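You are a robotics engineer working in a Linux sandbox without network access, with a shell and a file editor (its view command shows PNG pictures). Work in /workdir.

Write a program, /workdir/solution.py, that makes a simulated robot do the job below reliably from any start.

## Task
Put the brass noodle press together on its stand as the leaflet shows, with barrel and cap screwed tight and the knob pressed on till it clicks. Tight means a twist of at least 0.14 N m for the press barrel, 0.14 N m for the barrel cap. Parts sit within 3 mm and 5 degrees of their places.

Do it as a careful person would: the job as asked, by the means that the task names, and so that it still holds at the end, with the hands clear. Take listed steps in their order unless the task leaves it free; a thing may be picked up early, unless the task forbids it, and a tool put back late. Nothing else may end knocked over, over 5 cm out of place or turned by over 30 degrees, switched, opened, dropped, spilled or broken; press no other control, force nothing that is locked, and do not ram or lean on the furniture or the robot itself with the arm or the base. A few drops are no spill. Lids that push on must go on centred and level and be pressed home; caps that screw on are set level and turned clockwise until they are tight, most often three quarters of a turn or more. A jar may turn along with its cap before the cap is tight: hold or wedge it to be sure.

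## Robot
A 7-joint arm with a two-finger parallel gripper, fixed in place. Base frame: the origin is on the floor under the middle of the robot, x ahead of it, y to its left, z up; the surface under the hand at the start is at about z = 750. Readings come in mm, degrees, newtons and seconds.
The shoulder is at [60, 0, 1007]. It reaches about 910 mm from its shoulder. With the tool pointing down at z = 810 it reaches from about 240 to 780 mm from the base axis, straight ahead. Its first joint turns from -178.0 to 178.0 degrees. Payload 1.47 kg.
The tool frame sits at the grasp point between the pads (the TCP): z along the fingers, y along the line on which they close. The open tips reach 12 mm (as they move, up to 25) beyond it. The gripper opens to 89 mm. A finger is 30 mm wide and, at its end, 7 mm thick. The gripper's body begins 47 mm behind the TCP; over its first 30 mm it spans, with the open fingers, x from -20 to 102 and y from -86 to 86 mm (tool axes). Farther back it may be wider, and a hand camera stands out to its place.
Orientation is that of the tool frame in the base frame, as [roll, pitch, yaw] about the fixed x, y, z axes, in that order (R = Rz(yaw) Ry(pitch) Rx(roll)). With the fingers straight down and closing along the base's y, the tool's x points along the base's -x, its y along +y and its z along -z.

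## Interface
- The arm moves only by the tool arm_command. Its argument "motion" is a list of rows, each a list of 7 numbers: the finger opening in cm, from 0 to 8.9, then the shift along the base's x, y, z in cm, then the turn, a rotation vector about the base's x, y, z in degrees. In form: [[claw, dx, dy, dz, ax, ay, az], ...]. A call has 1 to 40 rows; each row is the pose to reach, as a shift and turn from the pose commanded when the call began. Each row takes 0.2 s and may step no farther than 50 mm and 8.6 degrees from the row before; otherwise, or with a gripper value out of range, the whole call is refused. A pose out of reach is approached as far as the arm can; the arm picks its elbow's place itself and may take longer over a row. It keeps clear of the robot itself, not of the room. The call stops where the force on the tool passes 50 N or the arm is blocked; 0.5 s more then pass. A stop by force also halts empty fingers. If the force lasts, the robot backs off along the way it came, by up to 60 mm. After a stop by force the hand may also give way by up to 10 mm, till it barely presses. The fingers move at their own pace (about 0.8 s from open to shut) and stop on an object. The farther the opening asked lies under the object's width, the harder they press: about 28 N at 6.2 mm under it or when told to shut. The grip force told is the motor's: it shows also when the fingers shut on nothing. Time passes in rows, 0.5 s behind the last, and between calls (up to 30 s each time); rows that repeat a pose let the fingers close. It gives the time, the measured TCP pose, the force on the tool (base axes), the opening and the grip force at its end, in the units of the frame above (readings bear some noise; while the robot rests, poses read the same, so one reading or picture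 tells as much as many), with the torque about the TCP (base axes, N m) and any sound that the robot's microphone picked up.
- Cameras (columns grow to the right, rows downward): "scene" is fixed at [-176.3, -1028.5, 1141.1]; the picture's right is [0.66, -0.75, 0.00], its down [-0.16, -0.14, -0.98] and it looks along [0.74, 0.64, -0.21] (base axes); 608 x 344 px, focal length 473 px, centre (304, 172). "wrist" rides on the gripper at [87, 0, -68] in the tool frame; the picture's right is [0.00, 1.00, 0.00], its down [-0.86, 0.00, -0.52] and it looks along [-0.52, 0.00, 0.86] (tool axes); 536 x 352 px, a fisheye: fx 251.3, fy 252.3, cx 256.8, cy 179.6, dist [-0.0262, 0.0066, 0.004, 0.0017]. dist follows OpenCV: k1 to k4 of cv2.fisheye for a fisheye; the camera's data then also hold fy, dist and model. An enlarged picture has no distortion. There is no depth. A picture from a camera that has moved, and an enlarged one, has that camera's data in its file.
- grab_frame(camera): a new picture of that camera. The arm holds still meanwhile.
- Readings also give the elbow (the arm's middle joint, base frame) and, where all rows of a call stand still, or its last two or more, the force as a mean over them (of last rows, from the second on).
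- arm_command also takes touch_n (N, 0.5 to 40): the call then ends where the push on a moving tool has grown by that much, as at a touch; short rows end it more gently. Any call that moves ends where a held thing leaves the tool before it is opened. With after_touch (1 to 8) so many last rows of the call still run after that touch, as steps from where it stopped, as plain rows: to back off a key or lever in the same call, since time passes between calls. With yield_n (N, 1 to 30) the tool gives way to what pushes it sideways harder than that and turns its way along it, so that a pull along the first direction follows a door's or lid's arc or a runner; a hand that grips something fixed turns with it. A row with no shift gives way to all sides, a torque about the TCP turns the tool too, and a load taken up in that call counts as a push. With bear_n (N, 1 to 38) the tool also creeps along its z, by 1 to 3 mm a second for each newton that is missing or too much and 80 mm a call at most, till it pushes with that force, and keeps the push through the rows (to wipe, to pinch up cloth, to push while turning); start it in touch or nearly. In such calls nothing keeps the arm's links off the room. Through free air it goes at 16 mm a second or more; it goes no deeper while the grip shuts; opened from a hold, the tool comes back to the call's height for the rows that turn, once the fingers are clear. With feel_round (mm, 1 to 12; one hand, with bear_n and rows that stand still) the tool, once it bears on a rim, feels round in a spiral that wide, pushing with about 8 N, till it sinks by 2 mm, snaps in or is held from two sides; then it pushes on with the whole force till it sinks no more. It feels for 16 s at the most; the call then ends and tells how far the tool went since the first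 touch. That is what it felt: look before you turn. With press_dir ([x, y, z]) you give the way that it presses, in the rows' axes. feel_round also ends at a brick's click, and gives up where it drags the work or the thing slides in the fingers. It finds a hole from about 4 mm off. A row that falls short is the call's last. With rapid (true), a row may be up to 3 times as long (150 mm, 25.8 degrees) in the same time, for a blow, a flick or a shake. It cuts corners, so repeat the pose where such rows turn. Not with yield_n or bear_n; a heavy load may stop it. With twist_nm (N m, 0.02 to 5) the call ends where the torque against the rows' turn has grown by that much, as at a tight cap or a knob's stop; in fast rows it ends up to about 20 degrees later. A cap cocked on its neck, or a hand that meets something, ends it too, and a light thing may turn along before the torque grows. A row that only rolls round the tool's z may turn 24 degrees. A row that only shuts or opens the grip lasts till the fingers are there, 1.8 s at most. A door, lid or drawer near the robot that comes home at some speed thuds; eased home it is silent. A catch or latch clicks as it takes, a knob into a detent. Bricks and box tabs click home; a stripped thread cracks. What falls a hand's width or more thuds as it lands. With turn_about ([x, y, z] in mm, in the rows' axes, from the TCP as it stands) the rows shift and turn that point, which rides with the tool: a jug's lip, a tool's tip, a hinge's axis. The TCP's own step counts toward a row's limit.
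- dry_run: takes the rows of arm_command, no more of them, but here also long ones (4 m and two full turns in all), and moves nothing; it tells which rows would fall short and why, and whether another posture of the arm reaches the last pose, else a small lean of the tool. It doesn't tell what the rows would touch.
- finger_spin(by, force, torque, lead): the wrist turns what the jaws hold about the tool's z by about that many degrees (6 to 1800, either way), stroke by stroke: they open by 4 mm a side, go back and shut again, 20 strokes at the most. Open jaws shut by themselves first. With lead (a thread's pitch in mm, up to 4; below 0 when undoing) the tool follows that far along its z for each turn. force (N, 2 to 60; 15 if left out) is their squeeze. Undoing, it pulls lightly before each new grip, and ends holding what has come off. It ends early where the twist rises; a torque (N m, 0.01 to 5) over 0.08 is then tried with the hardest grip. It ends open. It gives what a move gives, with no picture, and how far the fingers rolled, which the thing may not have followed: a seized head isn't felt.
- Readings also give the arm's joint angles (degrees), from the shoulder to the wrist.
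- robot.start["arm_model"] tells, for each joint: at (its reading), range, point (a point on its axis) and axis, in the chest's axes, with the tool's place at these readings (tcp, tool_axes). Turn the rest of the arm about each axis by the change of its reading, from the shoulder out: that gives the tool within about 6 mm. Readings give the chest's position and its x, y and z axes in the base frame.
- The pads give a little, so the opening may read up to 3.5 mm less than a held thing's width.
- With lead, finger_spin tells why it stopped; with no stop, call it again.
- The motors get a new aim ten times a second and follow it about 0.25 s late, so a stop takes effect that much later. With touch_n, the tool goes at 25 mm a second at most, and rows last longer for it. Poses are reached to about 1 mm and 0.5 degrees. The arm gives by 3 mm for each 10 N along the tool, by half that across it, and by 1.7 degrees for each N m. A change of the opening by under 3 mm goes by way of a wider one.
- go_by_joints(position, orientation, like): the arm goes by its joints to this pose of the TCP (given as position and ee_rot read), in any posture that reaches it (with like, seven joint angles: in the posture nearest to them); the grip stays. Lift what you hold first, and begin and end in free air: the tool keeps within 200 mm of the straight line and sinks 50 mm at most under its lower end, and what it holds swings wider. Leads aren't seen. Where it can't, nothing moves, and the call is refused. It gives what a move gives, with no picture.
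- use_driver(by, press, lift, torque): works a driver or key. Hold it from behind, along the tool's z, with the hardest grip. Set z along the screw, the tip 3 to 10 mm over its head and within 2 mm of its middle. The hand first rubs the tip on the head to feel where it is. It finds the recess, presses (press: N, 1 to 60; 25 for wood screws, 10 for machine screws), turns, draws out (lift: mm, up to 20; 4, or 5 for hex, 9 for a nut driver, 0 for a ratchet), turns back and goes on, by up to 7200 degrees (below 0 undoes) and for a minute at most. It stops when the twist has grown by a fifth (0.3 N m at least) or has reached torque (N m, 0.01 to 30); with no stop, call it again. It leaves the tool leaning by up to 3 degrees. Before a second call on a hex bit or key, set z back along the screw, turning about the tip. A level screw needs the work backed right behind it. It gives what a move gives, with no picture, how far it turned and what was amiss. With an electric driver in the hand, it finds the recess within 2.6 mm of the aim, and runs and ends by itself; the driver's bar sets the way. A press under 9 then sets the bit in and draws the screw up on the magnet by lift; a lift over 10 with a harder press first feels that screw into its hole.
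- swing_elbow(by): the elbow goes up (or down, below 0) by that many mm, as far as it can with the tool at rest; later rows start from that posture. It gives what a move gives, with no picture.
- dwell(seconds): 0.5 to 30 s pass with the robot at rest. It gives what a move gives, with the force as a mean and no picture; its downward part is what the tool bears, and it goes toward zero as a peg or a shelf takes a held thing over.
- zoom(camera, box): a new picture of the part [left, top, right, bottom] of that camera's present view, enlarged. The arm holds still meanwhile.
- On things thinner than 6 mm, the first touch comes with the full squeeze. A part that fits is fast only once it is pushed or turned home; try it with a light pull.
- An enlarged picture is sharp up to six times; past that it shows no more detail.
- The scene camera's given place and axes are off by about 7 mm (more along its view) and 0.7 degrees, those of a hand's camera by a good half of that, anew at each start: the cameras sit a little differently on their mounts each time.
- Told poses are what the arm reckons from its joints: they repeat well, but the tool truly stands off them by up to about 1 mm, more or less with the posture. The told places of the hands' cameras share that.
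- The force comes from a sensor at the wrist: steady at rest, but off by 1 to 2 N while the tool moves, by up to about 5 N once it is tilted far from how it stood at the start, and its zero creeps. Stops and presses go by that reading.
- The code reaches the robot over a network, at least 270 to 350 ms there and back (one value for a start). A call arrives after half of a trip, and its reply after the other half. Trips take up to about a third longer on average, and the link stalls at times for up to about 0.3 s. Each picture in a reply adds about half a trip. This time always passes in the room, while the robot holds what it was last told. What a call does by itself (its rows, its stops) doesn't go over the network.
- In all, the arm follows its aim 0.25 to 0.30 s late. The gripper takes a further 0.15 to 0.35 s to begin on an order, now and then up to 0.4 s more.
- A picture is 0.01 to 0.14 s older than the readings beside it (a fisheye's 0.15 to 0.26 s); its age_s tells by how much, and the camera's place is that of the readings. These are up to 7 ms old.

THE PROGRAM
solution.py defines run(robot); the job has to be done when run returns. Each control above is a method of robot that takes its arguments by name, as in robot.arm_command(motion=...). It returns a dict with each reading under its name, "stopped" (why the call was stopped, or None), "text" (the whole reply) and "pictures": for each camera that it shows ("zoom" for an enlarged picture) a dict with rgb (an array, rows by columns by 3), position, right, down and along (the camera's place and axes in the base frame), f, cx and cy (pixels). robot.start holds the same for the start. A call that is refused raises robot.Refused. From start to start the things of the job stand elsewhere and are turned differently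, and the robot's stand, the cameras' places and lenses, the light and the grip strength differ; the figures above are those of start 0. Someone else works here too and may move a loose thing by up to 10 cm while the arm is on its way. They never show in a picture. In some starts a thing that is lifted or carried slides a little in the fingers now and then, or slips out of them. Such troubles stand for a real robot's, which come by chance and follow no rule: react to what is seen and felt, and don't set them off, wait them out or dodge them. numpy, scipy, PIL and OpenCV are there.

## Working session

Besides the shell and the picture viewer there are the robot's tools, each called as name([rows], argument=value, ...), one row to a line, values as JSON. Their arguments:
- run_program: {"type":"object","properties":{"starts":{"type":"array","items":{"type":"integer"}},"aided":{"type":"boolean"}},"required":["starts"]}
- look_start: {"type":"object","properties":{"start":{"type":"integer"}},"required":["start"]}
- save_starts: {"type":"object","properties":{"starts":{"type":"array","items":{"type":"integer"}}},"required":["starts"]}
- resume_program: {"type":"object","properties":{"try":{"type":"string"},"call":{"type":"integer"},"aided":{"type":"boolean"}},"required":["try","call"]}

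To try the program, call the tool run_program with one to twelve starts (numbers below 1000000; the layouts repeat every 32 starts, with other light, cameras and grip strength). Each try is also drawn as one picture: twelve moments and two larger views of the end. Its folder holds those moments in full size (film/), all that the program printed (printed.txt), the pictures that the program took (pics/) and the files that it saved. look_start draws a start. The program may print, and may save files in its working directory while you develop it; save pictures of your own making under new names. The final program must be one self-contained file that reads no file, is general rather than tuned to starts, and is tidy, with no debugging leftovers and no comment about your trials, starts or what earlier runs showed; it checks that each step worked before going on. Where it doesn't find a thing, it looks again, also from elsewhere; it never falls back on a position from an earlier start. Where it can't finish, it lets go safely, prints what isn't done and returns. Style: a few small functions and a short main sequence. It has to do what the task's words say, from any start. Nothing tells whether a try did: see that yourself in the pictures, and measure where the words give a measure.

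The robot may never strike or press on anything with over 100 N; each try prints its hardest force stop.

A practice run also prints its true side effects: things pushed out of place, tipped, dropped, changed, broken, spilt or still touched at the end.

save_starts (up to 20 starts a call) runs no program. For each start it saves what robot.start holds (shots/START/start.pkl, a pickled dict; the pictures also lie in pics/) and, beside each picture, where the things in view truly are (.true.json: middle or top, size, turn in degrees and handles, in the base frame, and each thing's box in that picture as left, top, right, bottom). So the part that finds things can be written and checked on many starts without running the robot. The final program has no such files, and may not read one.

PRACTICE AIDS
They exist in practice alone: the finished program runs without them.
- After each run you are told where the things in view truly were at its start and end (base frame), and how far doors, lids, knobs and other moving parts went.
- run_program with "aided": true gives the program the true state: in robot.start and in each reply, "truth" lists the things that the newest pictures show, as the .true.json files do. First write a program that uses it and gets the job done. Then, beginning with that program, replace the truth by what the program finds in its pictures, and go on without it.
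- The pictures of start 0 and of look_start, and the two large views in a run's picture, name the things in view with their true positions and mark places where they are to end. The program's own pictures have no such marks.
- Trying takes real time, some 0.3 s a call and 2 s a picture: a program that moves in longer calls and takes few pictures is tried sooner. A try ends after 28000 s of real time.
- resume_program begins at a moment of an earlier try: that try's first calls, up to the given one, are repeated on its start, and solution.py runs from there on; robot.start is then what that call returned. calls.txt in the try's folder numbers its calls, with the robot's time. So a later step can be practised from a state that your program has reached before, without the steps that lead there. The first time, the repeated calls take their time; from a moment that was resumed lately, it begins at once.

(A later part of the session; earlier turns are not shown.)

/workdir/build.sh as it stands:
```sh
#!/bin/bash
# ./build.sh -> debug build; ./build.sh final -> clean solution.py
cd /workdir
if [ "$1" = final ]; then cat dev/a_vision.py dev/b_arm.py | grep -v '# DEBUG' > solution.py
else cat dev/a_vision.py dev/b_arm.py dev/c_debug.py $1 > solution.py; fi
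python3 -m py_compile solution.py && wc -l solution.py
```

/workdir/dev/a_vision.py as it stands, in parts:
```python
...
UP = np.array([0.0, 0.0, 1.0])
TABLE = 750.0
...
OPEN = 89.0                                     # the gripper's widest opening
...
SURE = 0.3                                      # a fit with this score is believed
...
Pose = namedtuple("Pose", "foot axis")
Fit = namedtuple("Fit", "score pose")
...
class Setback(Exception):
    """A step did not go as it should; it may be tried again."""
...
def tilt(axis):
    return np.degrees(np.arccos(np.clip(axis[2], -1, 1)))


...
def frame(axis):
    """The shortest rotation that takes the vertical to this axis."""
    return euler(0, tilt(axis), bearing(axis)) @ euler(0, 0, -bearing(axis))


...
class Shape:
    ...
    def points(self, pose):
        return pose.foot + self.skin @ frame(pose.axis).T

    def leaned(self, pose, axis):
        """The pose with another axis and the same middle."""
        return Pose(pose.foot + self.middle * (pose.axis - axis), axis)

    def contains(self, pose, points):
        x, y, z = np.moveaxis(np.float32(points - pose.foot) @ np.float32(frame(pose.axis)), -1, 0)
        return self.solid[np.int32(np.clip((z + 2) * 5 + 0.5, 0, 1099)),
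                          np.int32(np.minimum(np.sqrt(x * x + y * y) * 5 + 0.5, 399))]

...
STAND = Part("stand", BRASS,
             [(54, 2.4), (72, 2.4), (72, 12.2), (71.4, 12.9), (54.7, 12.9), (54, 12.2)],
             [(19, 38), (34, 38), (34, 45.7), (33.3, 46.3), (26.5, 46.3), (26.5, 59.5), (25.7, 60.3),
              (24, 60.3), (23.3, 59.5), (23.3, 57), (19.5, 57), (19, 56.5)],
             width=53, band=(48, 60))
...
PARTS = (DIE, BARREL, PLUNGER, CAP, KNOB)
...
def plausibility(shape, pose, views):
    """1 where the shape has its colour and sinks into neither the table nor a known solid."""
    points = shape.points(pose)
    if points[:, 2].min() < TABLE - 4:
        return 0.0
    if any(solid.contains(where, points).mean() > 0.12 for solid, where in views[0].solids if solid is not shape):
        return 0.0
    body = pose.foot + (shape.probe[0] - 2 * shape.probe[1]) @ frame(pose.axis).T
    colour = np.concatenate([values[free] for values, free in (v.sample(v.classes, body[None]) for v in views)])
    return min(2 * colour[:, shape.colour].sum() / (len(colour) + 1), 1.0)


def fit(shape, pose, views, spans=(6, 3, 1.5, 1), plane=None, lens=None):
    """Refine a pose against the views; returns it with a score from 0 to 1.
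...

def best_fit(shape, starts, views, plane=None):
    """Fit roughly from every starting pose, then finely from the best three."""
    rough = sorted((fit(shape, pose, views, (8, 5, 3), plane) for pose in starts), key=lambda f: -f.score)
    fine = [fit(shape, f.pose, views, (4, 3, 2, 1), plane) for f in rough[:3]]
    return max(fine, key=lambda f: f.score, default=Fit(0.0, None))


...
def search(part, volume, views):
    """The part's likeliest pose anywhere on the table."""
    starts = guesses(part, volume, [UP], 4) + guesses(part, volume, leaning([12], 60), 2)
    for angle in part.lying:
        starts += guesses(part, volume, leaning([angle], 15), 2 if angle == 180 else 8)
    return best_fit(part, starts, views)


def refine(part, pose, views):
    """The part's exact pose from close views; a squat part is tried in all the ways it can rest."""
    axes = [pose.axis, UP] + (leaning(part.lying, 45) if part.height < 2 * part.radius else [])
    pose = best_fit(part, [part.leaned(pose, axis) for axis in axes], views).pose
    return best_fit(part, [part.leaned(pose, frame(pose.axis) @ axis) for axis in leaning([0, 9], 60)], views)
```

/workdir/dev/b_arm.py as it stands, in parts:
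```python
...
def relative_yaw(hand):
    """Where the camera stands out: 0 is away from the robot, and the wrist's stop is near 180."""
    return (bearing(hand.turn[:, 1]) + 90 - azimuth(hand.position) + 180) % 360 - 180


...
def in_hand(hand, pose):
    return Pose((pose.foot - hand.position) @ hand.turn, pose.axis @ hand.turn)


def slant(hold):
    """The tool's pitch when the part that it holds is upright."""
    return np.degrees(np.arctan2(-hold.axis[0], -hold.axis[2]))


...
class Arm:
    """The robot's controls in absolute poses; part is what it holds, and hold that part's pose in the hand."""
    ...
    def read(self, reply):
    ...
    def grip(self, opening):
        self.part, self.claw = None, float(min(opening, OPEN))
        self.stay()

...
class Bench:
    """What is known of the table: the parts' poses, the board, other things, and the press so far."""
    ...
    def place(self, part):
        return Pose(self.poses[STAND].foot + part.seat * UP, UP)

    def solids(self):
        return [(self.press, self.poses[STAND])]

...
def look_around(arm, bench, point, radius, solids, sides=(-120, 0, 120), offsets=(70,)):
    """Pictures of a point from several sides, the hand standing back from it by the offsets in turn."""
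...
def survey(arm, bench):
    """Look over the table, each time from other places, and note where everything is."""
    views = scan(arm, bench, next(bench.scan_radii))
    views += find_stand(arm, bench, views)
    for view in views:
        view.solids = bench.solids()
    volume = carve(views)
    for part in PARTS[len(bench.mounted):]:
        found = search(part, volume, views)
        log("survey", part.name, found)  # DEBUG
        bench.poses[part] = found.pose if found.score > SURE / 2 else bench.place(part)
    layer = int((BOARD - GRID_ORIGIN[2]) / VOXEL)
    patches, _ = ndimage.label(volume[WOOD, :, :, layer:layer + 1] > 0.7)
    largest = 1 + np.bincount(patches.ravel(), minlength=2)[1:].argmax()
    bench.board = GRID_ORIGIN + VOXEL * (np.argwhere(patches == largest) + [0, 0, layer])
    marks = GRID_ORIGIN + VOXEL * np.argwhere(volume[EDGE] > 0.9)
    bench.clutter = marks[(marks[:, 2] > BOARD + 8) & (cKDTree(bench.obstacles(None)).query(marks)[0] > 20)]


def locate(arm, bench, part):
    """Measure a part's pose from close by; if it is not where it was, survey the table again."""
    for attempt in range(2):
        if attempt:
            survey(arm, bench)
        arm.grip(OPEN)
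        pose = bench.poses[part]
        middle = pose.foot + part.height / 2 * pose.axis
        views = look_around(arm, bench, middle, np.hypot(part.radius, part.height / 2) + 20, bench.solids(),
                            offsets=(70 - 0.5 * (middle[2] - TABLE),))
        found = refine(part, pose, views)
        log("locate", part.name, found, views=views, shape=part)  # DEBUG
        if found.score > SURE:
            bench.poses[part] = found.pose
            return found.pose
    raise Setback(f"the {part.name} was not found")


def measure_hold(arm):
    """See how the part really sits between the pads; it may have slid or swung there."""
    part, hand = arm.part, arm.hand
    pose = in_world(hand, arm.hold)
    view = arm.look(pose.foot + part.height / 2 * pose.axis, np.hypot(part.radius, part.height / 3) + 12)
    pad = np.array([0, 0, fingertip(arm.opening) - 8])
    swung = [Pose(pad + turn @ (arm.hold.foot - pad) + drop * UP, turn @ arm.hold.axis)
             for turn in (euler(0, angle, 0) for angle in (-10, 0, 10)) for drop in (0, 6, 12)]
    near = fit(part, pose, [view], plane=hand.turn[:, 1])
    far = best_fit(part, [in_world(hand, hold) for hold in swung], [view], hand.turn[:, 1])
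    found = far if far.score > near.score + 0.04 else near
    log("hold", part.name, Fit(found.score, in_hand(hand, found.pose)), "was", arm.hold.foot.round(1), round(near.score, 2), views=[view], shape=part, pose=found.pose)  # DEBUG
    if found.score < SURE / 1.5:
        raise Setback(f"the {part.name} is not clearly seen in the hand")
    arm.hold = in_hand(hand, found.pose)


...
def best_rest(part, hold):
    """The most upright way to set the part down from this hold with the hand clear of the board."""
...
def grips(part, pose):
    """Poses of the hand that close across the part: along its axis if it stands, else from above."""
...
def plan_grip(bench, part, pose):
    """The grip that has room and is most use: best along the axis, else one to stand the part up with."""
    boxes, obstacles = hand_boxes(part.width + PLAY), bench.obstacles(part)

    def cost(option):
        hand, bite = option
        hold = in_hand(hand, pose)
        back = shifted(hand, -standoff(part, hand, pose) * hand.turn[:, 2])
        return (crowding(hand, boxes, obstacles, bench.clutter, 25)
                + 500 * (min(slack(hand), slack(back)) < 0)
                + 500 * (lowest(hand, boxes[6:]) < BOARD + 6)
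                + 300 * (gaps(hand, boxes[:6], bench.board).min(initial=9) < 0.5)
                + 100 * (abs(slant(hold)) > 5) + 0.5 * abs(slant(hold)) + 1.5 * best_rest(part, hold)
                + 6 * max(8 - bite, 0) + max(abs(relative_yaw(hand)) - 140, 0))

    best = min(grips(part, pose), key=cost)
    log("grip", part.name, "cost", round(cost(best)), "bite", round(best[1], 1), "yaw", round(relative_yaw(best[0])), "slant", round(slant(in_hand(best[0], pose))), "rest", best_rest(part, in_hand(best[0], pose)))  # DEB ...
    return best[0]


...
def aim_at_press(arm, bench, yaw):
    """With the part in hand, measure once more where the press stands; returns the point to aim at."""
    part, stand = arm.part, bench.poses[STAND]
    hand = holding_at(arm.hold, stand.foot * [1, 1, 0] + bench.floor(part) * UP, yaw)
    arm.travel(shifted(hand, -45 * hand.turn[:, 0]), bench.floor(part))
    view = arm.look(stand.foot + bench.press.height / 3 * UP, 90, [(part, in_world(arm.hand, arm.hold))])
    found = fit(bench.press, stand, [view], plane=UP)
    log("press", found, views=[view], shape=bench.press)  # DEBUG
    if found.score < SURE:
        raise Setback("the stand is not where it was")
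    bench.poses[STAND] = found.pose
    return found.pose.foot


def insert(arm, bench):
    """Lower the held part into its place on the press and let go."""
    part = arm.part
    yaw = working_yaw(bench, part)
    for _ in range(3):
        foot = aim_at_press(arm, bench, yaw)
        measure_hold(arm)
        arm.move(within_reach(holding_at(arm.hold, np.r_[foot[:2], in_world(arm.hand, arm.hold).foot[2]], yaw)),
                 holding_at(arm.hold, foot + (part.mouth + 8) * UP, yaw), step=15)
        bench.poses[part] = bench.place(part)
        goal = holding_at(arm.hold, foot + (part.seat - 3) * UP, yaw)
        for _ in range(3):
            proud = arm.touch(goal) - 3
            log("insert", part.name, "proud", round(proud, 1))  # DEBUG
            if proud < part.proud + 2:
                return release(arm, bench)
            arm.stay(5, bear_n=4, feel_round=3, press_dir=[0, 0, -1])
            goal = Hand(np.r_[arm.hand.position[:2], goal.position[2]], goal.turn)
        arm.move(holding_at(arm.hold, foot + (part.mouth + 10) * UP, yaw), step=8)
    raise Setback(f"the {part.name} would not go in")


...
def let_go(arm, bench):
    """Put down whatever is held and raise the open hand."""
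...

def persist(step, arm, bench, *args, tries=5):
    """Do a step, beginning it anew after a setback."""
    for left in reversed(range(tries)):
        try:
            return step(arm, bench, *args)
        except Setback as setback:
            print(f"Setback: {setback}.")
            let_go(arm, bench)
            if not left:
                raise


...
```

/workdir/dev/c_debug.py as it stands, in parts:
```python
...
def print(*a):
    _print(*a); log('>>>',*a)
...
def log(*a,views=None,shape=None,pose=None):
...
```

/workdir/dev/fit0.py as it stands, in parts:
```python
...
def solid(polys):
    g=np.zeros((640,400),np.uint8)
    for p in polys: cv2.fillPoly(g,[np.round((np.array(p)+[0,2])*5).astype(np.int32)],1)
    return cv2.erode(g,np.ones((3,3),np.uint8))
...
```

View /tmp/o.png

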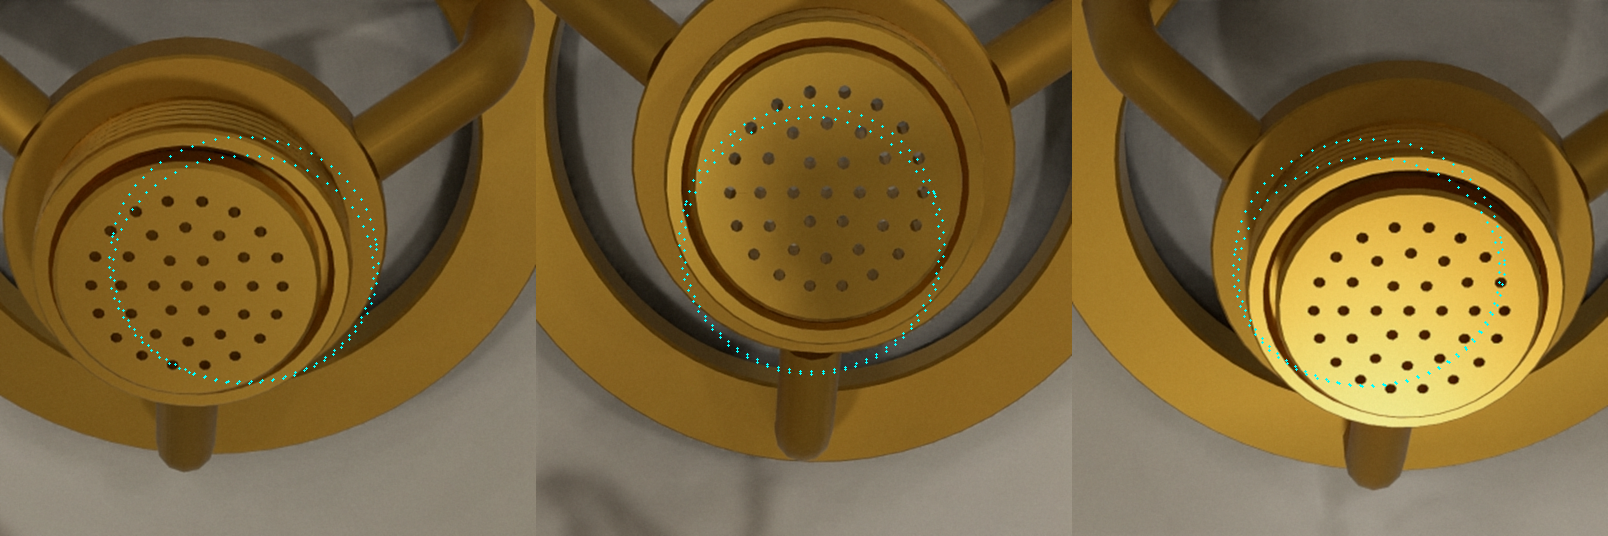

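```bash
cd /workdir && python3 - <<'EOF'
import re
p='dev/b_arm.py'; s=open(p).read()
old=s[s.index('def locate(arm, bench, part):'):s.index('def measure_hold(arm):')]
new='''def fit_on_press(bench, part, views):
    """The part's fit near its place; brass against brass allows only a narrow search."""
    foot = bench.place(part).foot
    return best(fit(part, Pose(foot + rise * UP, UP), views, (3, 2, 1)) for rise in (0, part.proud))


def follow_stand(bench, views):
    """Measure the stand's position anew."""
    found = best(fit(bench.press, bench.poses[STAND], views, spans, UP) for spans in ((3, 2, 1), (12, 8, 5, 3, 2, 1)))
    log("press", found, views=views, shape=bench.press)  # DEBUG
    if found.score > SURE:
        bench.poses[STAND] = found.pose
    return found.score > SURE


def examine(arm, bench, part):
    """Fit the part from close by, where it is thought to be."""
    pose = bench.poses[part]
    middle = pose.foot + part.height / 2 * pose.axis
    offsets = [70 - 0.5 * (middle[2] - TABLE)]
    arm.grip(OPEN)
    if np.linalg.norm(pose.foot - bench.place(part).foot) > 15:
        views = look_around(arm, bench, middle, np.hypot(part.radius, part.height / 2) + 20, bench.solids(), offsets=offsets)
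        found = refine(part, pose, views)
    else:
        views = look_around(arm, bench, middle, 75, [(part, pose), *bench.solids()], offsets=offsets)
        if not follow_stand(bench, views):
            return Fit(0, None)
        for view in views:
            view.solids = bench.solids()
        found = fit_on_press(bench, part, views)
    log("locate", part.name, found, views=views, shape=part)  # DEBUG
    return found


def locate(arm, bench, part):
    """Measure a part's pose; if it is not where it was, survey the table again."""
    for attempt in range(2):
        if attempt:
            survey(arm, bench)
        found = examine(arm, bench, part)
        if found.score > SURE:
            bench.poses[part] = part.leaned(found.pose, UP) if tilt(found.pose.axis) < 2.5 else found.pose
            return bench.poses[part]
    raise Setback(f"the {part.name} was not found")


'''
s=s.replace(old,new)
s=s.replace('''        found = search(part, volume, views)
''','''        found = best([search(part, volume, views), fit_on_press(bench, part, views)])
''')
old=s[s.index('    found = fit(bench.press, stand, [view], plane=UP)'):s.index('def insert(arm, bench):')]
s=s.replace(old,'''    if not follow_stand(bench, [view]):
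        raise Setback("the stand is not where it was")
    return bench.poses[STAND].foot


''')
s=s.replace('''    best = min(grips(part, pose), key=cost)
    log("grip", part.name, "cost", round(cost(best)), "bite", round(best[1], 1), "yaw", round(relative_yaw(best[0])), "slant", round(slant(in_hand(best[0], pose))), "rest", best_rest(part, in_hand(best[0], pose)))  # DEBUG
    return best[0]''','''    hand, bite = min(grips(part, pose), key=cost)
    log("grip", part.name, "cost", round(cost((hand, bite))), "bite", round(bite, 1), "yaw", round(relative_yaw(hand)), "slant", round(slant(in_hand(hand, pose))), "rest", best_rest(part, in_hand(hand, pose)))  # DEBUG
    return hand''')
open(p,'w').write(s)
p='dev/a_vision.py'; s=open(p).read()
s=s.replace('''def best_fit(shape, starts, views, plane=None):''','''def best(fits):
    return max(fits, key=lambda f: f.score, default=Fit(0.0, None))


def best_fit(shape, starts, views, plane=None):''')
s=s.replace('''    fine = [fit(shape, f.pose, views, (4, 3, 2, 1), plane) for f in rough[:3]]
    return max(fine, key=lambda f: f.score, default=Fit(0.0, None))''','''    return best(fit(shape, f.pose, views, (4, 3, 2, 1), plane) for f in rough[:3])''')
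open(p,'w').write(s)
EOF
./build.sh
```

```text
1052 solution.py
```

run_program(starts=[0])

```text
start 0: the program ran to its end; ended at 956 s after 339 calls; force stops 0; side effects: none; picture: runs/009_start0/film.png
truly, at the start (base frame, mm): press stand middle [574.0, -382.0, 780.0], turned 170.0 degrees; noodle die middle [486.0, -195.0, 769.0], turned -92.0 degrees; plunger middle [622.0, 100.0, 809.0], turned -87.0 degrees; press barrel middle [453.0, -122.0, 805.0], turned -172.0 degrees; barrel cap middle [416.0, -305.0, 761.0], turned 32.0 degrees; wooden knob middle [535.0, -60.0, 775.0], turned -109.0 degrees; press board middle [544.0, -97.0, 758.0], turned -92.0 degrees; teaspoon middle [695.0, -70.0, 757.0], turned -84.0 degrees; tumbler middle [730.0, -205.0, 796.0], turned -90.0 degrees
truly, at the end (base frame, mm): press stand middle [574.0, -382.0, 780.0], turned 169.0 degrees; plunger middle [574.0, -383.0, 872.0], turned 57.0 degrees; press barrel middle [574.0, -382.0, 845.0], turned 150.0 degrees; barrel cap middle [574.0, -382.0, 892.0], turned -133.0 degrees; wooden knob middle [574.0, -383.0, 935.0], turned -130.0 degrees; tumbler middle [730.0, -205.0, 796.0], turned -90.0 degrees; bread crumb middle [798.0, -353.0, 752.0], turned 60.0 degrees; bread crumb middle [810.0, -350.0, 752.0], turned -90.0 degrees; bread crumb middle [814.0, -363.0, 752.0], turned -40.0 degrees; bread crumb middle [817.0, -339.0, 752.0], turned 10.0 degrees; press board middle [544.0, -97.0, 758.0], turned -92.0 degrees; teaspoon middle [695.0, -70.0, 757.0], turned -84.0 degrees; mug middle [865.0, -225.0, 797.0], turned 110.0 degrees; leaflet middle [828.0, -607.0, 883.0], turned -94.0 degrees
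Setback: the cap is not where it was.
The press is put together.
```

```bash
cd /workdir; cat runs/009_start0/log.txt
```

```text
75 stand 0.54 [ 574.5 -382.2  750. ] tilt 0.0 to -84 [-1.26  1.09 -0.93] [-0.02  0.23  0.16]
75 survey die 0.52 [ 487.6 -195.   768.3] tilt 4.0 to 18
75 survey barrel 0.50 [ 454.9 -122.3  758.9] tilt 0.3 to 133
75 survey plunger 0.53 [623.1 100.3 750.6] tilt 0.2 to 176
75 survey cap 0.59 [ 418.2 -304.8  750.1] tilt 1.9 to -135
75 survey knob 0.42 [537.6 -59.4 756.8] tilt 3.3 to -150
111 locate die 0.68 [ 487.1 -195.5  766.5] tilt 0.9 to -95 #14
111 offset die [-87.3 186.6 -40.5] 0.0
111 grip die cost 89 bite 2.5 yaw -95 slant 0 rest 0
116 last look die 0.80 [ 486.3 -196.   766.5] tilt 0.0 to -119 #17
129 press 0.58 [ 575.1 -382.3  750. ] tilt 0.0 to -86 #18
129 hold die 0.63 [ 0.4  0.  26.9] tilt 178.8 to -0 was [-0.  -0.  24.9] 0.63 #19
135 insert die proud -0.2
156 press 0.55 [ 574.6 -382.2  750. ] tilt 0.0 to -116 #20
156 locate die 0.56 [ 574.7 -382.3  807.1] tilt 1.4 to -175 #20
156 offset die [ 0.  -0.1  0.1] 0.0
175 locate barrel 0.53 [ 454.5 -122.3  758.7] tilt 0.2 to -153 #23
175 offset barrel [-120.2  259.9  -38.8] 0.0
175 grip barrel cost 1 bite 20.0 yaw 77 slant 0 rest 0
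181 last look barrel 0.47 [ 454.5 -122.   758.7] tilt 0.0 to 49 #26
193 press 0.54 [ 574.8 -382.2  750. ] tilt 0.0 to -117 #27
193 hold barrel 0.61 [-0.1  0.  78.1] tilt 179.5 to -0 was [-0.5 -0.  77.9] 0.61 #28
199 insert barrel proud 6.4
222 press 0.51 [ 574.6 -382.3  750. ] tilt 0.0 to -110 #29
222 locate barrel 0.60 [ 574.5 -382.3  803.1] tilt 0.1 to 126 #29
222 offset barrel [-0.1 -0.   5.6] 0.0
268    ! fingers rolled: 540.0
320    ! fingers rolled: 494.0 stopped: the twist at the wrist rose to the torque asked for
339 press 0.52 [ 574.5 -381.8  750. ] tilt 0.0 to -112 #32
339 locate barrel 0.59 [ 574.6 -381.8  797. ] tilt 0.1 to -138 #32
339 offset barrel [ 0.  -0.  -0.5] 0.0
360 locate plunger 0.45 [622.3 100.9 750. ] tilt 0.1 to -86 #35
360 offset plunger [ 47.8 482.7 -63. ] 0.0
360 grip plunger cost 1 bite 9.5 yaw -130 slant 0 rest 0
365 last look plunger 0.46 [622.4 100.7 750. ] tilt 0.0 to -119 #38
379 press 0.55 [ 574.8 -382.3  750. ] tilt 0.0 to -113 #39
379 hold plunger 0.28 [  0.4   0.  111. ] tilt 179.9 to 0 was [-1.000e-01  0.000e+00  1.103e+02] 0.28 #40
384 insert plunger proud 76.5
394 insert plunger proud -0.1
414 press 0.50 [ 574.6 -382.   750. ] tilt 0.0 to -114 #41
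414 locate plunger 0.00 [ 575.  -383.1  812.2] tilt 0.2 to 149 #41
494 stand 0.53 [ 574.4 -382.   750. ] tilt 0.0 to -123 [-1.29  1.73 -1.1 ] [0.08 0.23 0.16]
494 survey plunger 0.56 [ 574.7 -382.9  812.7] tilt 0.1 to 169
494 survey cap 0.56 [ 418.2 -304.5  750.3] tilt 3.2 to -115
494 survey knob 0.44 [536.7 -59.5 757. ] tilt 1.3 to -137
522 press 0.53 [ 574.5 -382.   750. ] tilt 0.0 to -116 #58
522 locate plunger 0.55 [ 574.7 -382.9  812.7] tilt 0.1 to -174 #58
522 offset plunger [ 0.3 -0.9 -0.3] 0.0
540 locate cap 0.67 [ 417.5 -305.2  750.6] tilt 0.3 to -78 #61
540 offset cap [-157.    76.7 -129.9] 0.0
540 grip cap cost 23 bite 6.5 yaw -65 slant 0 rest 0
547 last look cap 0.01 [ 417.3 -305.6  750.6] tilt 0.0 to -177 #64
547 >>> Setback: the cap is not where it was.
570 locate cap 0.00 [ 417.3 -306.3  747.4] tilt 6.1 to -173 #65
649 stand 0.49 [ 574.4 -382.1  750. ] tilt 0.0 to -93 [-1.38  1.58 -0.96] [0.06 0.25 0.15]
649 survey cap 0.58 [ 450.7 -390.4  750. ] tilt 0.6 to -173
649 survey knob 0.43 [536.2 -58.4 757.1] tilt 3.6 to -85
675 locate cap 0.65 [ 451.  -390.5  750.6] tilt 0.3 to -137 #82
675 offset cap [-123.5   -8.5 -129.9] 0.0
675 grip cap cost 22 bite 6.5 yaw -105 slant 0 rest 0
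681 last look cap 0.66 [ 449.9 -390.9  750.6] tilt 0.0 to 17 #85
696 press 0.51 [ 574.6 -381.9  750. ] tilt 0.0 to -81 #86
696 hold cap 0.67 [ 0.   0.  26.3] tilt 179.0 to -0 was [-0.7 -0.  25.3] 0.67 #87
703 insert cap proud 5.6
725 press 0.48 [ 574.6 -382.   750. ] tilt 0.0 to -89 #88
725 locate cap 0.60 [ 574.4 -382.2  886.3] tilt 0.8 to 76 #88
725 offset cap [-0.1 -0.1  5.8] 0.0
768    ! fingers rolled: 540.0
818    ! fingers rolled: 494.0 stopped: the twist at the wrist rose to the torque asked for
836 press 0.49 [ 574.6 -382.   750. ] tilt 0.0 to -94 #91
836 locate cap 0.61 [ 574.4 -382.2  880.2] tilt 0.8 to 9 #91
836 offset cap [-0.1 -0.2 -0.3] 0.0
856 locate knob 0.44 [536.2 -59.2 757.8] tilt 1.3 to -79 #94
856 offset knob [ -38.2  322.4 -159.2] 0.0
856 grip knob cost 3 bite 7.5 yaw 52 slant 0 rest 0
867 last look knob 0.45 [536.6 -59.3 757.8] tilt 0.0 to -136 #97
879 press 0.50 [ 574.8 -381.8  750. ] tilt 0.0 to -90 #98
879 hold knob 0.61 [-1.3  0.  36.9] tilt 179.2 to -0 was [ 0.2  0.  35.5] 0.61 #99
885    ! heard: snap
885 insert knob proud -1.1
906 press 0.48 [ 574.6 -382.   750. ] tilt 0.0 to -91 #100
906 locate knob 0.46 [ 575.  -382.2  915.9] tilt 1.6 to -88 #100
906 offset knob [ 0.4 -0.7 -1.1] 0.0
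934 pull 2.77
955 press 0.49 [ 574.6 -381.7  750. ] tilt 0.0 to -105 #103
955 locate knob 0.48 [ 574.8 -382.5  915.8] tilt 0.5 to -107 #103
955 offset knob [ 0.2 -0.9 -1.2] 0.0
955 >>> The press is put together.
```

View /workdir/runs/009_start0/fits.jpg

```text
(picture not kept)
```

View /workdir/runs/009_start0/film.png

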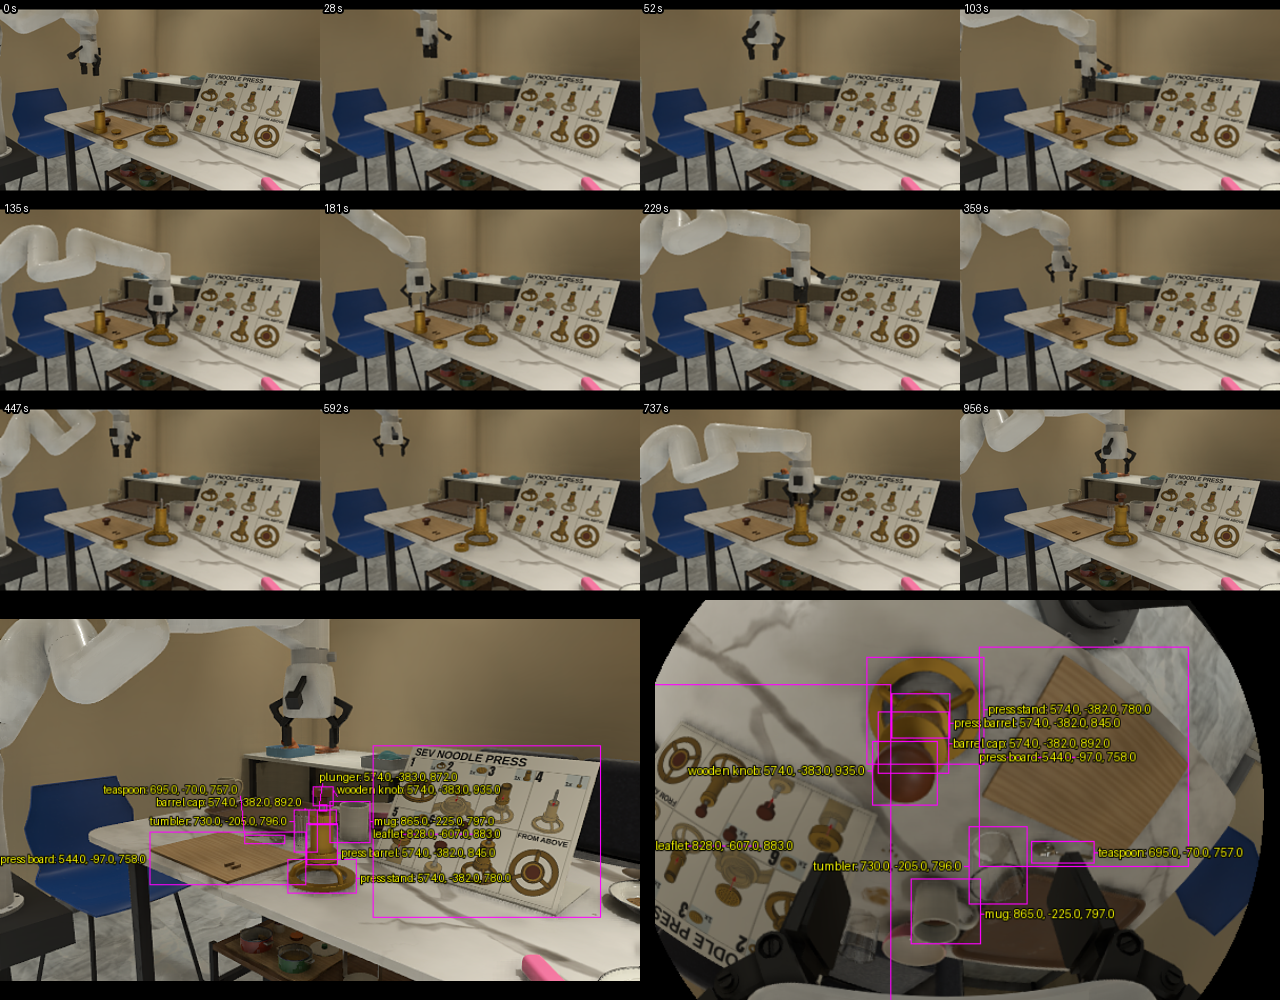

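```bash
cd /workdir && ls -l --time-style=full-iso runs/007_start*/film.png runs/006_start*/film.png runs/007_start*/solution.py; grep -n "" runs/009_start0/trace.txt | awk -F'[: ]' '($2>111 && $2<140) || ($2>378 && $2<400) || ($2>878 && $2<945)' | cut -c1-220
```

```text
-rw-r--r-- 1 agent agent 1511083 1970-01-01 00:00:00.000000000 +0000 runs/006_start1/film.png
-rw-r--r-- 1 agent agent 1366863 1970-01-01 00:00:00.000000000 +0000 runs/006_start10/film.png
-rw-r--r-- 1 agent agent 1399624 1970-01-01 00:00:00.000000000 +0000 runs/006_start11/film.png
-rw-r--r-- 1 agent agent 1495160 1970-01-01 00:00:00.000000000 +0000 runs/006_start12/film.png
-rw-r--r-- 1 agent agent 1327682 1970-01-01 00:00:00.000000000 +0000 runs/006_start13/film.png
-rw-r--r-- 1 agent agent 1326886 1970-01-01 00:00:00.000000000 +0000 runs/006_start2/film.png
-rw-r--r-- 1 agent agent 1314440 1970-01-01 00:00:00.000000000 +0000 runs/006_start4/film.png
-rw-r--r-- 1 agent agent 1436193 1970-01-01 00:00:00.000000000 +0000 runs/006_start8/film.png
-rw-r--r-- 1 agent agent 1506763 1970-01-01 00:00:00.000000000 +0000 runs/007_start1/film.png
-rw-r--r-- 1 agent agent    4028 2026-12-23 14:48:32.344941753 +0000 runs/007_start1/solution.py
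-rw-r--r-- 1 agent agent 1377797 1970-01-01 00:00:00.000000000 +0000 runs/007_start10/film.png
-rw-r--r-- 1 agent agent    4028 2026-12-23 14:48:29.963147590 +0000 runs/007_start10/solution.py
-rw-r--r-- 1 agent agent 1367857 1970-01-01 00:00:00.000000000 +0000 runs/007_start11/film.png
-rw-r--r-- 1 agent agent    4028 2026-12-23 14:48:31.740895591 +0000 runs/007_start11/solution.py
-rw-r--r-- 1 agent agent 1482112 1970-01-01 00:00:00.000000000 +0000 runs/007_start12/film.png
-rw-r--r-- 1 agent agent    4028 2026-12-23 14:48:53.046843260 +0000 runs/007_start12/solution.py
-rw-r--r-- 1 agent agent 1313851 1970-01-01 00:00:00.000000000 +0000 runs/007_start2/film.png
-rw-r--r-- 1 agent agent    4028 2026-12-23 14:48:29.969855044 +0000 runs/007_start2/solution.py
-rw-r--r-- 1 agent agent 1302920 1970-01-01 00:00:00.000000000 +0000 runs/007_start4/film.png
-rw-r--r-- 1 agent agent    4028 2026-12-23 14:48:54.048774967 +0000 runs/007_start4/solution.py
29:116.0 [487.4, -195.4, 816.8] [179.8, 0.0, -120.1] F [-0.4, 0.2, 0.0] M [-0.05, -0.07, -0.01] o 60.8 0.0 J [101, -23, -124, 126, -28, 44, 116] []
30:117.6 [486.9, -195.7, 803.7] [179.8, 0.0, -120.1] F [-0.9, 0.2, -0.4] M [-0.02, -0.14, -0.01] o 60.8 0.0 J [102, -25, -126, 126, -31, 42, 117] []
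31:119.3 [486.5, -195.2, 791.2] [-179.8, -0.1, -119.6] F [-0.8, 0.4, -0.1] M [-0.07, -0.14, -0.01] o 60.8 0.0 J [104, -27, -128, 127, -33, 41, 119] []
32:121.7 [486.5, -195.2, 791.4] [-179.8, -0.1, -119.6] F [-1.0, 0.5, 0.1] M [-0.09, -0.17, -0.01] o 44.8 27.9 J [104, -27, -128, 127, -33, 41, 119] []
33:126.8 [522.7, -351.2, 907.8] [-179.7, 0.2, -11.4] F [-0.2, 0.4, -1.0] M [-0.06, -0.04, -0.01] o 44.8 27.5 J [94, -45, -112, 92, -43, 73, 0] []
34:129.3 [533.4, -400.6, 907.6] [-180.0, 0.1, 23.4] F [-0.8, 0.4, -1.0] M [-0.07, -0.12, -0.01] o 44.8 27.9 J [97, -54, -111, 79, -50, 80, -38] []
35:133.1 [574.3, -382.3, 844.5] [-179.8, -1.4, 23.3] F [-0.6, -0.1, -1.6] M [0.02, -0.1, 0.0] o 44.8 27.4 J [104, -60, -115, 77, -54, 74, -34] []
36:135.0 [574.5, -383.2, 833.6] [180.0, -1.0, 23.3] F [-1.0, 0.3, -0.2] M [-0.01, -0.09, 0.0] o 44.8 28.0 J [104, -61, -116, 78, -54, 74, -34] ["stopped in row 4: the force on the tool changed by as much as was asked; th
37:136.7 [574.5, -383.2, 833.6] [180.0, -1.0, 23.3] F [-0.9, 0.3, -0.3] M [-0.04, -0.14, -0.01] o 60.4 0.0 J [104, -61, -116, 78, -54, 74, -34] []
38:137.9 [573.6, -382.8, 844.7] [180.0, -1.0, 23.3] F [-0.4, 0.3, -0.3] M [-0.04, -0.07, -0.02] o 60.4 0.0 J [104, -60, -115, 77, -54, 75, -34] []
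39:139.8 [573.6, -382.7, 844.8] [180.0, -1.0, 23.3] F [-0.4, 0.0, -0.5] M [-0.01, -0.08, -0.01] o 88.4 0.0 J [104, -60, -115, 77, -54, 75, -34] []
88:379.0 [533.3, -399.6, 1016.2] [179.7, 0.0, 23.4] F [-0.3, -0.1, -3.0] M [0.01, -0.04, 0.0] o 13.6 27.6 J [101, -53, -101, 65, -52, 97, -39] []
89:382.0 [574.1, -383.0, 1011.5] [-180.0, -0.5, 23.5] F [-0.3, 0.2, -2.7] M [-0.02, -0.06, -0.01] o 13.6 28.1 J [111, -56, -104, 56, -54, 98, -39] []
90:383.9 [574.6, -383.2, 1000.5] [-180.0, -0.4, 23.5] F [-0.3, 0.3, -3.1] M [-0.06, -0.06, 0.0] o 13.6 27.9 J [110, -56, -104, 58, -54, 97, -38] ["stopped in row 5: the force on the tool changed by as much as was asked; 
91:392.6 [574.2, -383.7, 932.7] [-179.3, -0.1, 23.5] F [-0.7, -0.1, -2.6] M [0.01, -0.1, -0.01] o 13.6 28.2 J [105, -60, -105, 67, -56, 90, -35] []
92:394.4 [574.5, -382.2, 923.4] [179.8, 0.1, 23.5] F [-0.7, 0.4, -2.0] M [0.03, -0.1, -0.01] o 13.6 27.4 J [104, -60, -105, 70, -57, 88, -34] ["stopped in row 3: the force on the tool changed by as much as was asked; the
93:396.1 [573.8, -383.1, 923.4] [179.8, 0.1, 23.5] F [-0.9, -0.2, -0.1] M [0.01, -0.13, 0.0] o 30.4 0.0 J [104, -60, -105, 70, -57, 88, -34] []
94:398.0 [574.8, -382.0, 963.7] [179.7, 0.1, 23.6] F [-0.3, -0.1, 0.1] M [-0.01, -0.05, 0.0] o 30.4 0.1 J [107, -58, -104, 64, -56, 92, -36] []
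207:879.2 [533.0, -400.1, 980.4] [179.8, 0.1, 23.6] F [-0.7, -0.1, -0.3] M [0.0, -0.11, -0.01] o 41.6 28.1 J [98, -56, -99, 70, -56, 93, -37] []
208:882.3 [575.6, -381.0, 975.5] [-179.7, -0.8, 23.1] F [-1.2, -0.3, -0.2] M [0.04, -0.18, -0.01] o 41.6 28.2 J [107, -59, -102, 62, -56, 94, -36] []
209:885.0 [574.5, -382.1, 952.4] [179.9, -0.8, 23.7] F [-1.5, -0.3, -0.2] M [0.12, 0.01, 0.0] o 41.6 28.2 J [105, -60, -102, 67, -57, 91, -35] ['heard: snap', "stopped in row 7: the force on the tool changed by as much a
210:886.9 [575.8, -382.1, 953.4] [179.9, -0.8, 23.7] F [-0.9, -0.5, -0.3] M [0.07, -0.13, -0.01] o 57.2 0.1 J [105, -60, -102, 66, -57, 92, -35] []
211:888.4 [574.8, -381.4, 982.2] [179.9, -0.8, 23.7] F [-0.7, -0.6, 0.0] M [0.08, -0.09, -0.01] o 57.2 0.0 J [107, -58, -102, 62, -56, 95, -36] []
212:890.2 [574.8, -381.6, 981.9] [179.9, -0.8, 23.7] F [-0.8, -0.3, 0.0] M [0.04, -0.1, -0.01] o 88.8 0.0 J [107, -58, -102, 62, -56, 95, -36] []
213:893.9 [546.7, -384.0, 1043.6] [179.6, -0.1, 83.0] F [-0.8, -0.5, -0.3] M [0.06, -0.11, -0.01] o 88.8 0.0 J [105, -56, -94, 58, -59, 104, -97] []
214:899.3 [556.1, -370.0, 1042.3] [-179.8, 0.1, -36.5] F [-0.8, 0.0, -0.3] M [0.0, -0.12, 0.0] o 88.8 0.1 J [108, -50, -106, 59, -48, 99, 21] []
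215:904.7 [567.2, -356.1, 1043.3] [-179.9, -0.1, -149.9] F [-0.7, -0.2, 0.4] M [0.02, -0.1, 0.0] o 88.8 0.0 J [114, -43, -121, 60, -36, 94, 132] []
216:906.2 [567.7, -355.7, 1043.0] [-179.9, -0.1, -156.4] F [-0.7, -0.3, -0.1] M [0.03, -0.1, -0.01] o 88.8 0.1 J [114, -43, -122, 60, -36, 94, 138] []
217:913.0 [572.8, -374.0, 1002.6] [-179.9, -0.1, -29.1] F [-1.1, -0.5, 0.1] M [0.07, -0.15, -0.01] o 0.0 20.8 J [109, -54, -106, 61, -51, 95, 15] []
218:915.6 [574.2, -382.0, 985.5] [-179.9, -0.1, 23.0] F [-1.1, -0.3, 0.2] M [0.03, -0.15, -0.01] o 0.0 21.3 J [108, -58, -101, 60, -57, 96, -36] []
219:916.9 [574.3, -382.0, 978.9] [-179.9, -0.1, 23.5] F [-0.9, -0.3, 0.1] M [0.05, -0.12, -0.01] o 0.0 21.1 J [107, -59, -101, 62, -57, 96, -36] []
220:920.8 [574.9, -381.3, 976.1] [179.5, -0.2, 23.4] F [-5.3, 0.2, 20.0] M [0.03, 0.08, -0.01] o 0.0 21.8 J [107, -59, -101, 63, -58, 95, -35] []
221:921.9 [575.0, -380.7, 982.3] [-179.9, -0.2, 23.6] F [-1.0, -0.4, 0.0] M [0.06, -0.16, -0.01] o 0.0 21.5 J [108, -59, -101, 61, -57, 96, -36] []
222:924.3 [574.5, -383.1, 984.5] [179.9, 0.3, 23.6] F [-0.6, -0.4, 0.0] M [0.04, -0.09, 0.0] o 58.0 0.0 J [108, -58, -102, 60, -57, 97, -37] []
223:927.0 [574.7, -383.0, 951.5] [179.9, 0.3, 23.6] F [-1.1, -0.4, -0.4] M [0.06, -0.16, 0.0] o 58.0 0.1 J [106, -60, -102, 65, -58, 93, -35] []
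224:928.9 [574.9, -382.8, 951.9] [179.9, 0.2, 23.6] F [-1.0, -0.3, -0.2] M [0.03, -0.14, 0.0] o 58.0 0.0 J [106, -60, -102, 65, -58, 93, -35] []
225:931.1 [575.0, -382.6, 952.0] [-179.9, -0.1, 23.3] F [-0.5, -0.2, -0.1] M [0.04, -0.08, -0.01] o 41.6 27.9 J [106, -60, -102, 66, -58, 92, -35] []
226:932.6 [574.9, -382.5, 955.8] [-179.9, -0.1, 23.3] F [-1.0, 0.1, -3.1] M [-0.02, -0.15, -0.01] o 41.6 27.7 J [106, -60, -102, 65, -58, 93, -35] []
227:934.5 [574.9, -382.5, 955.7] [-179.9, -0.1, 23.3] F [-1.2, 0.0, -2.9] M [0.0, -0.16, -0.01] o 41.6 28.0 J [106, -60, -102, 65, -58, 93, -35] []
228:935.9 [574.7, -382.5, 952.2] [-179.9, -0.1, 23.3] F [-0.9, -0.3, 1.8] M [0.04, -0.03, 0.0] o 41.6 27.8 J [106, -60, -102, 66, -58, 92, -35] []
229:937.8 [574.6, -382.5, 951.2] [-179.9, -0.1, 23.3] F [-0.5, -0.2, 0.0] M [0.02, -0.07, 0.0] o 57.2 0.0 J [106, -60, -102, 66, -58, 92, -35] []
230:939.4 [574.6, -382.5, 951.2] [-179.9, -0.1, 23.3] F [-1.0, -0.3, -0.2] M [0.03, -0.13, 0.0] o 88.8 0.1 J [106, -60, -102, 66, -58, 92, -35] []
231:943.1 [545.5, -383.1, 1044.7] [179.7, 0.0, 83.5] F [-1.4, -0.4, -0.5] M [0.05, -0.2, -0.01] o 88.8 0.0 J [105, -57, -93, 58, -60, 104, -97] []
```

```bash
cd /workdir && python3 - <<'EOF'
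p='dev/a_vision.py'; s=open(p).read()
old=s[s.index('    points = shape.points(pose)\n    if points[:, 2].min() < TABLE - 4'):s.index('    colour = np.concatenate([values[free]')]
new='''    body = pose.foot + (shape.probe[0] - 2 * shape.probe[1]) @ frame(pose.axis).T
    sunk = [solid.contains(where, body).mean() > 0.12 for solid, where in views[0].solids if solid is not shape]
    if any(sunk) or shape.points(pose)[:, 2].min() < TABLE - 4:
        return 0.0
'''
s=s.replace(old,new); open(p,'w').write(s)
p='dev/b_arm.py'; s=open(p).read()
s=s.replace('''    if found.score < SURE / 1.5:
        raise Setback(f"the {part.name} is not clearly seen''','''    if found.score < SURE / 2:
        raise Setback(f"the {part.name} is not clearly seen''')
old=s[s.index('def persist('):]
new='''def persist(step, arm, bench, *args, tries=6):
    """Do a step, beginning it anew with an empty hand after a setback; returns whether it got done."""
    for attempt in range(tries):
        try:
            if attempt:
                let_go(arm, bench)
            step(arm, bench, *args)
            return True
        except (Setback, arm.robot.Refused) as setback:
            print(f"Setback: {setback}.")
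    return False


def run(robot):
    arm, bench = Arm(robot), Bench()
    ready = persist(survey, arm, bench, tries=3) and persist(bring_stand_near, arm, bench)
    if ready and all(persist(install, arm, bench, part) for part in PARTS):
        print("The press is put together.")
    else:
        print(f"Not done: fitting the {', '.join(part.name for part in PARTS[len(bench.mounted):])}.")
    persist(let_go, arm, bench, tries=2)
'''
s=s.replace(old,new); open(p,'w').write(s)
EOF
./build.sh
```

```text
1049 solution.py
```

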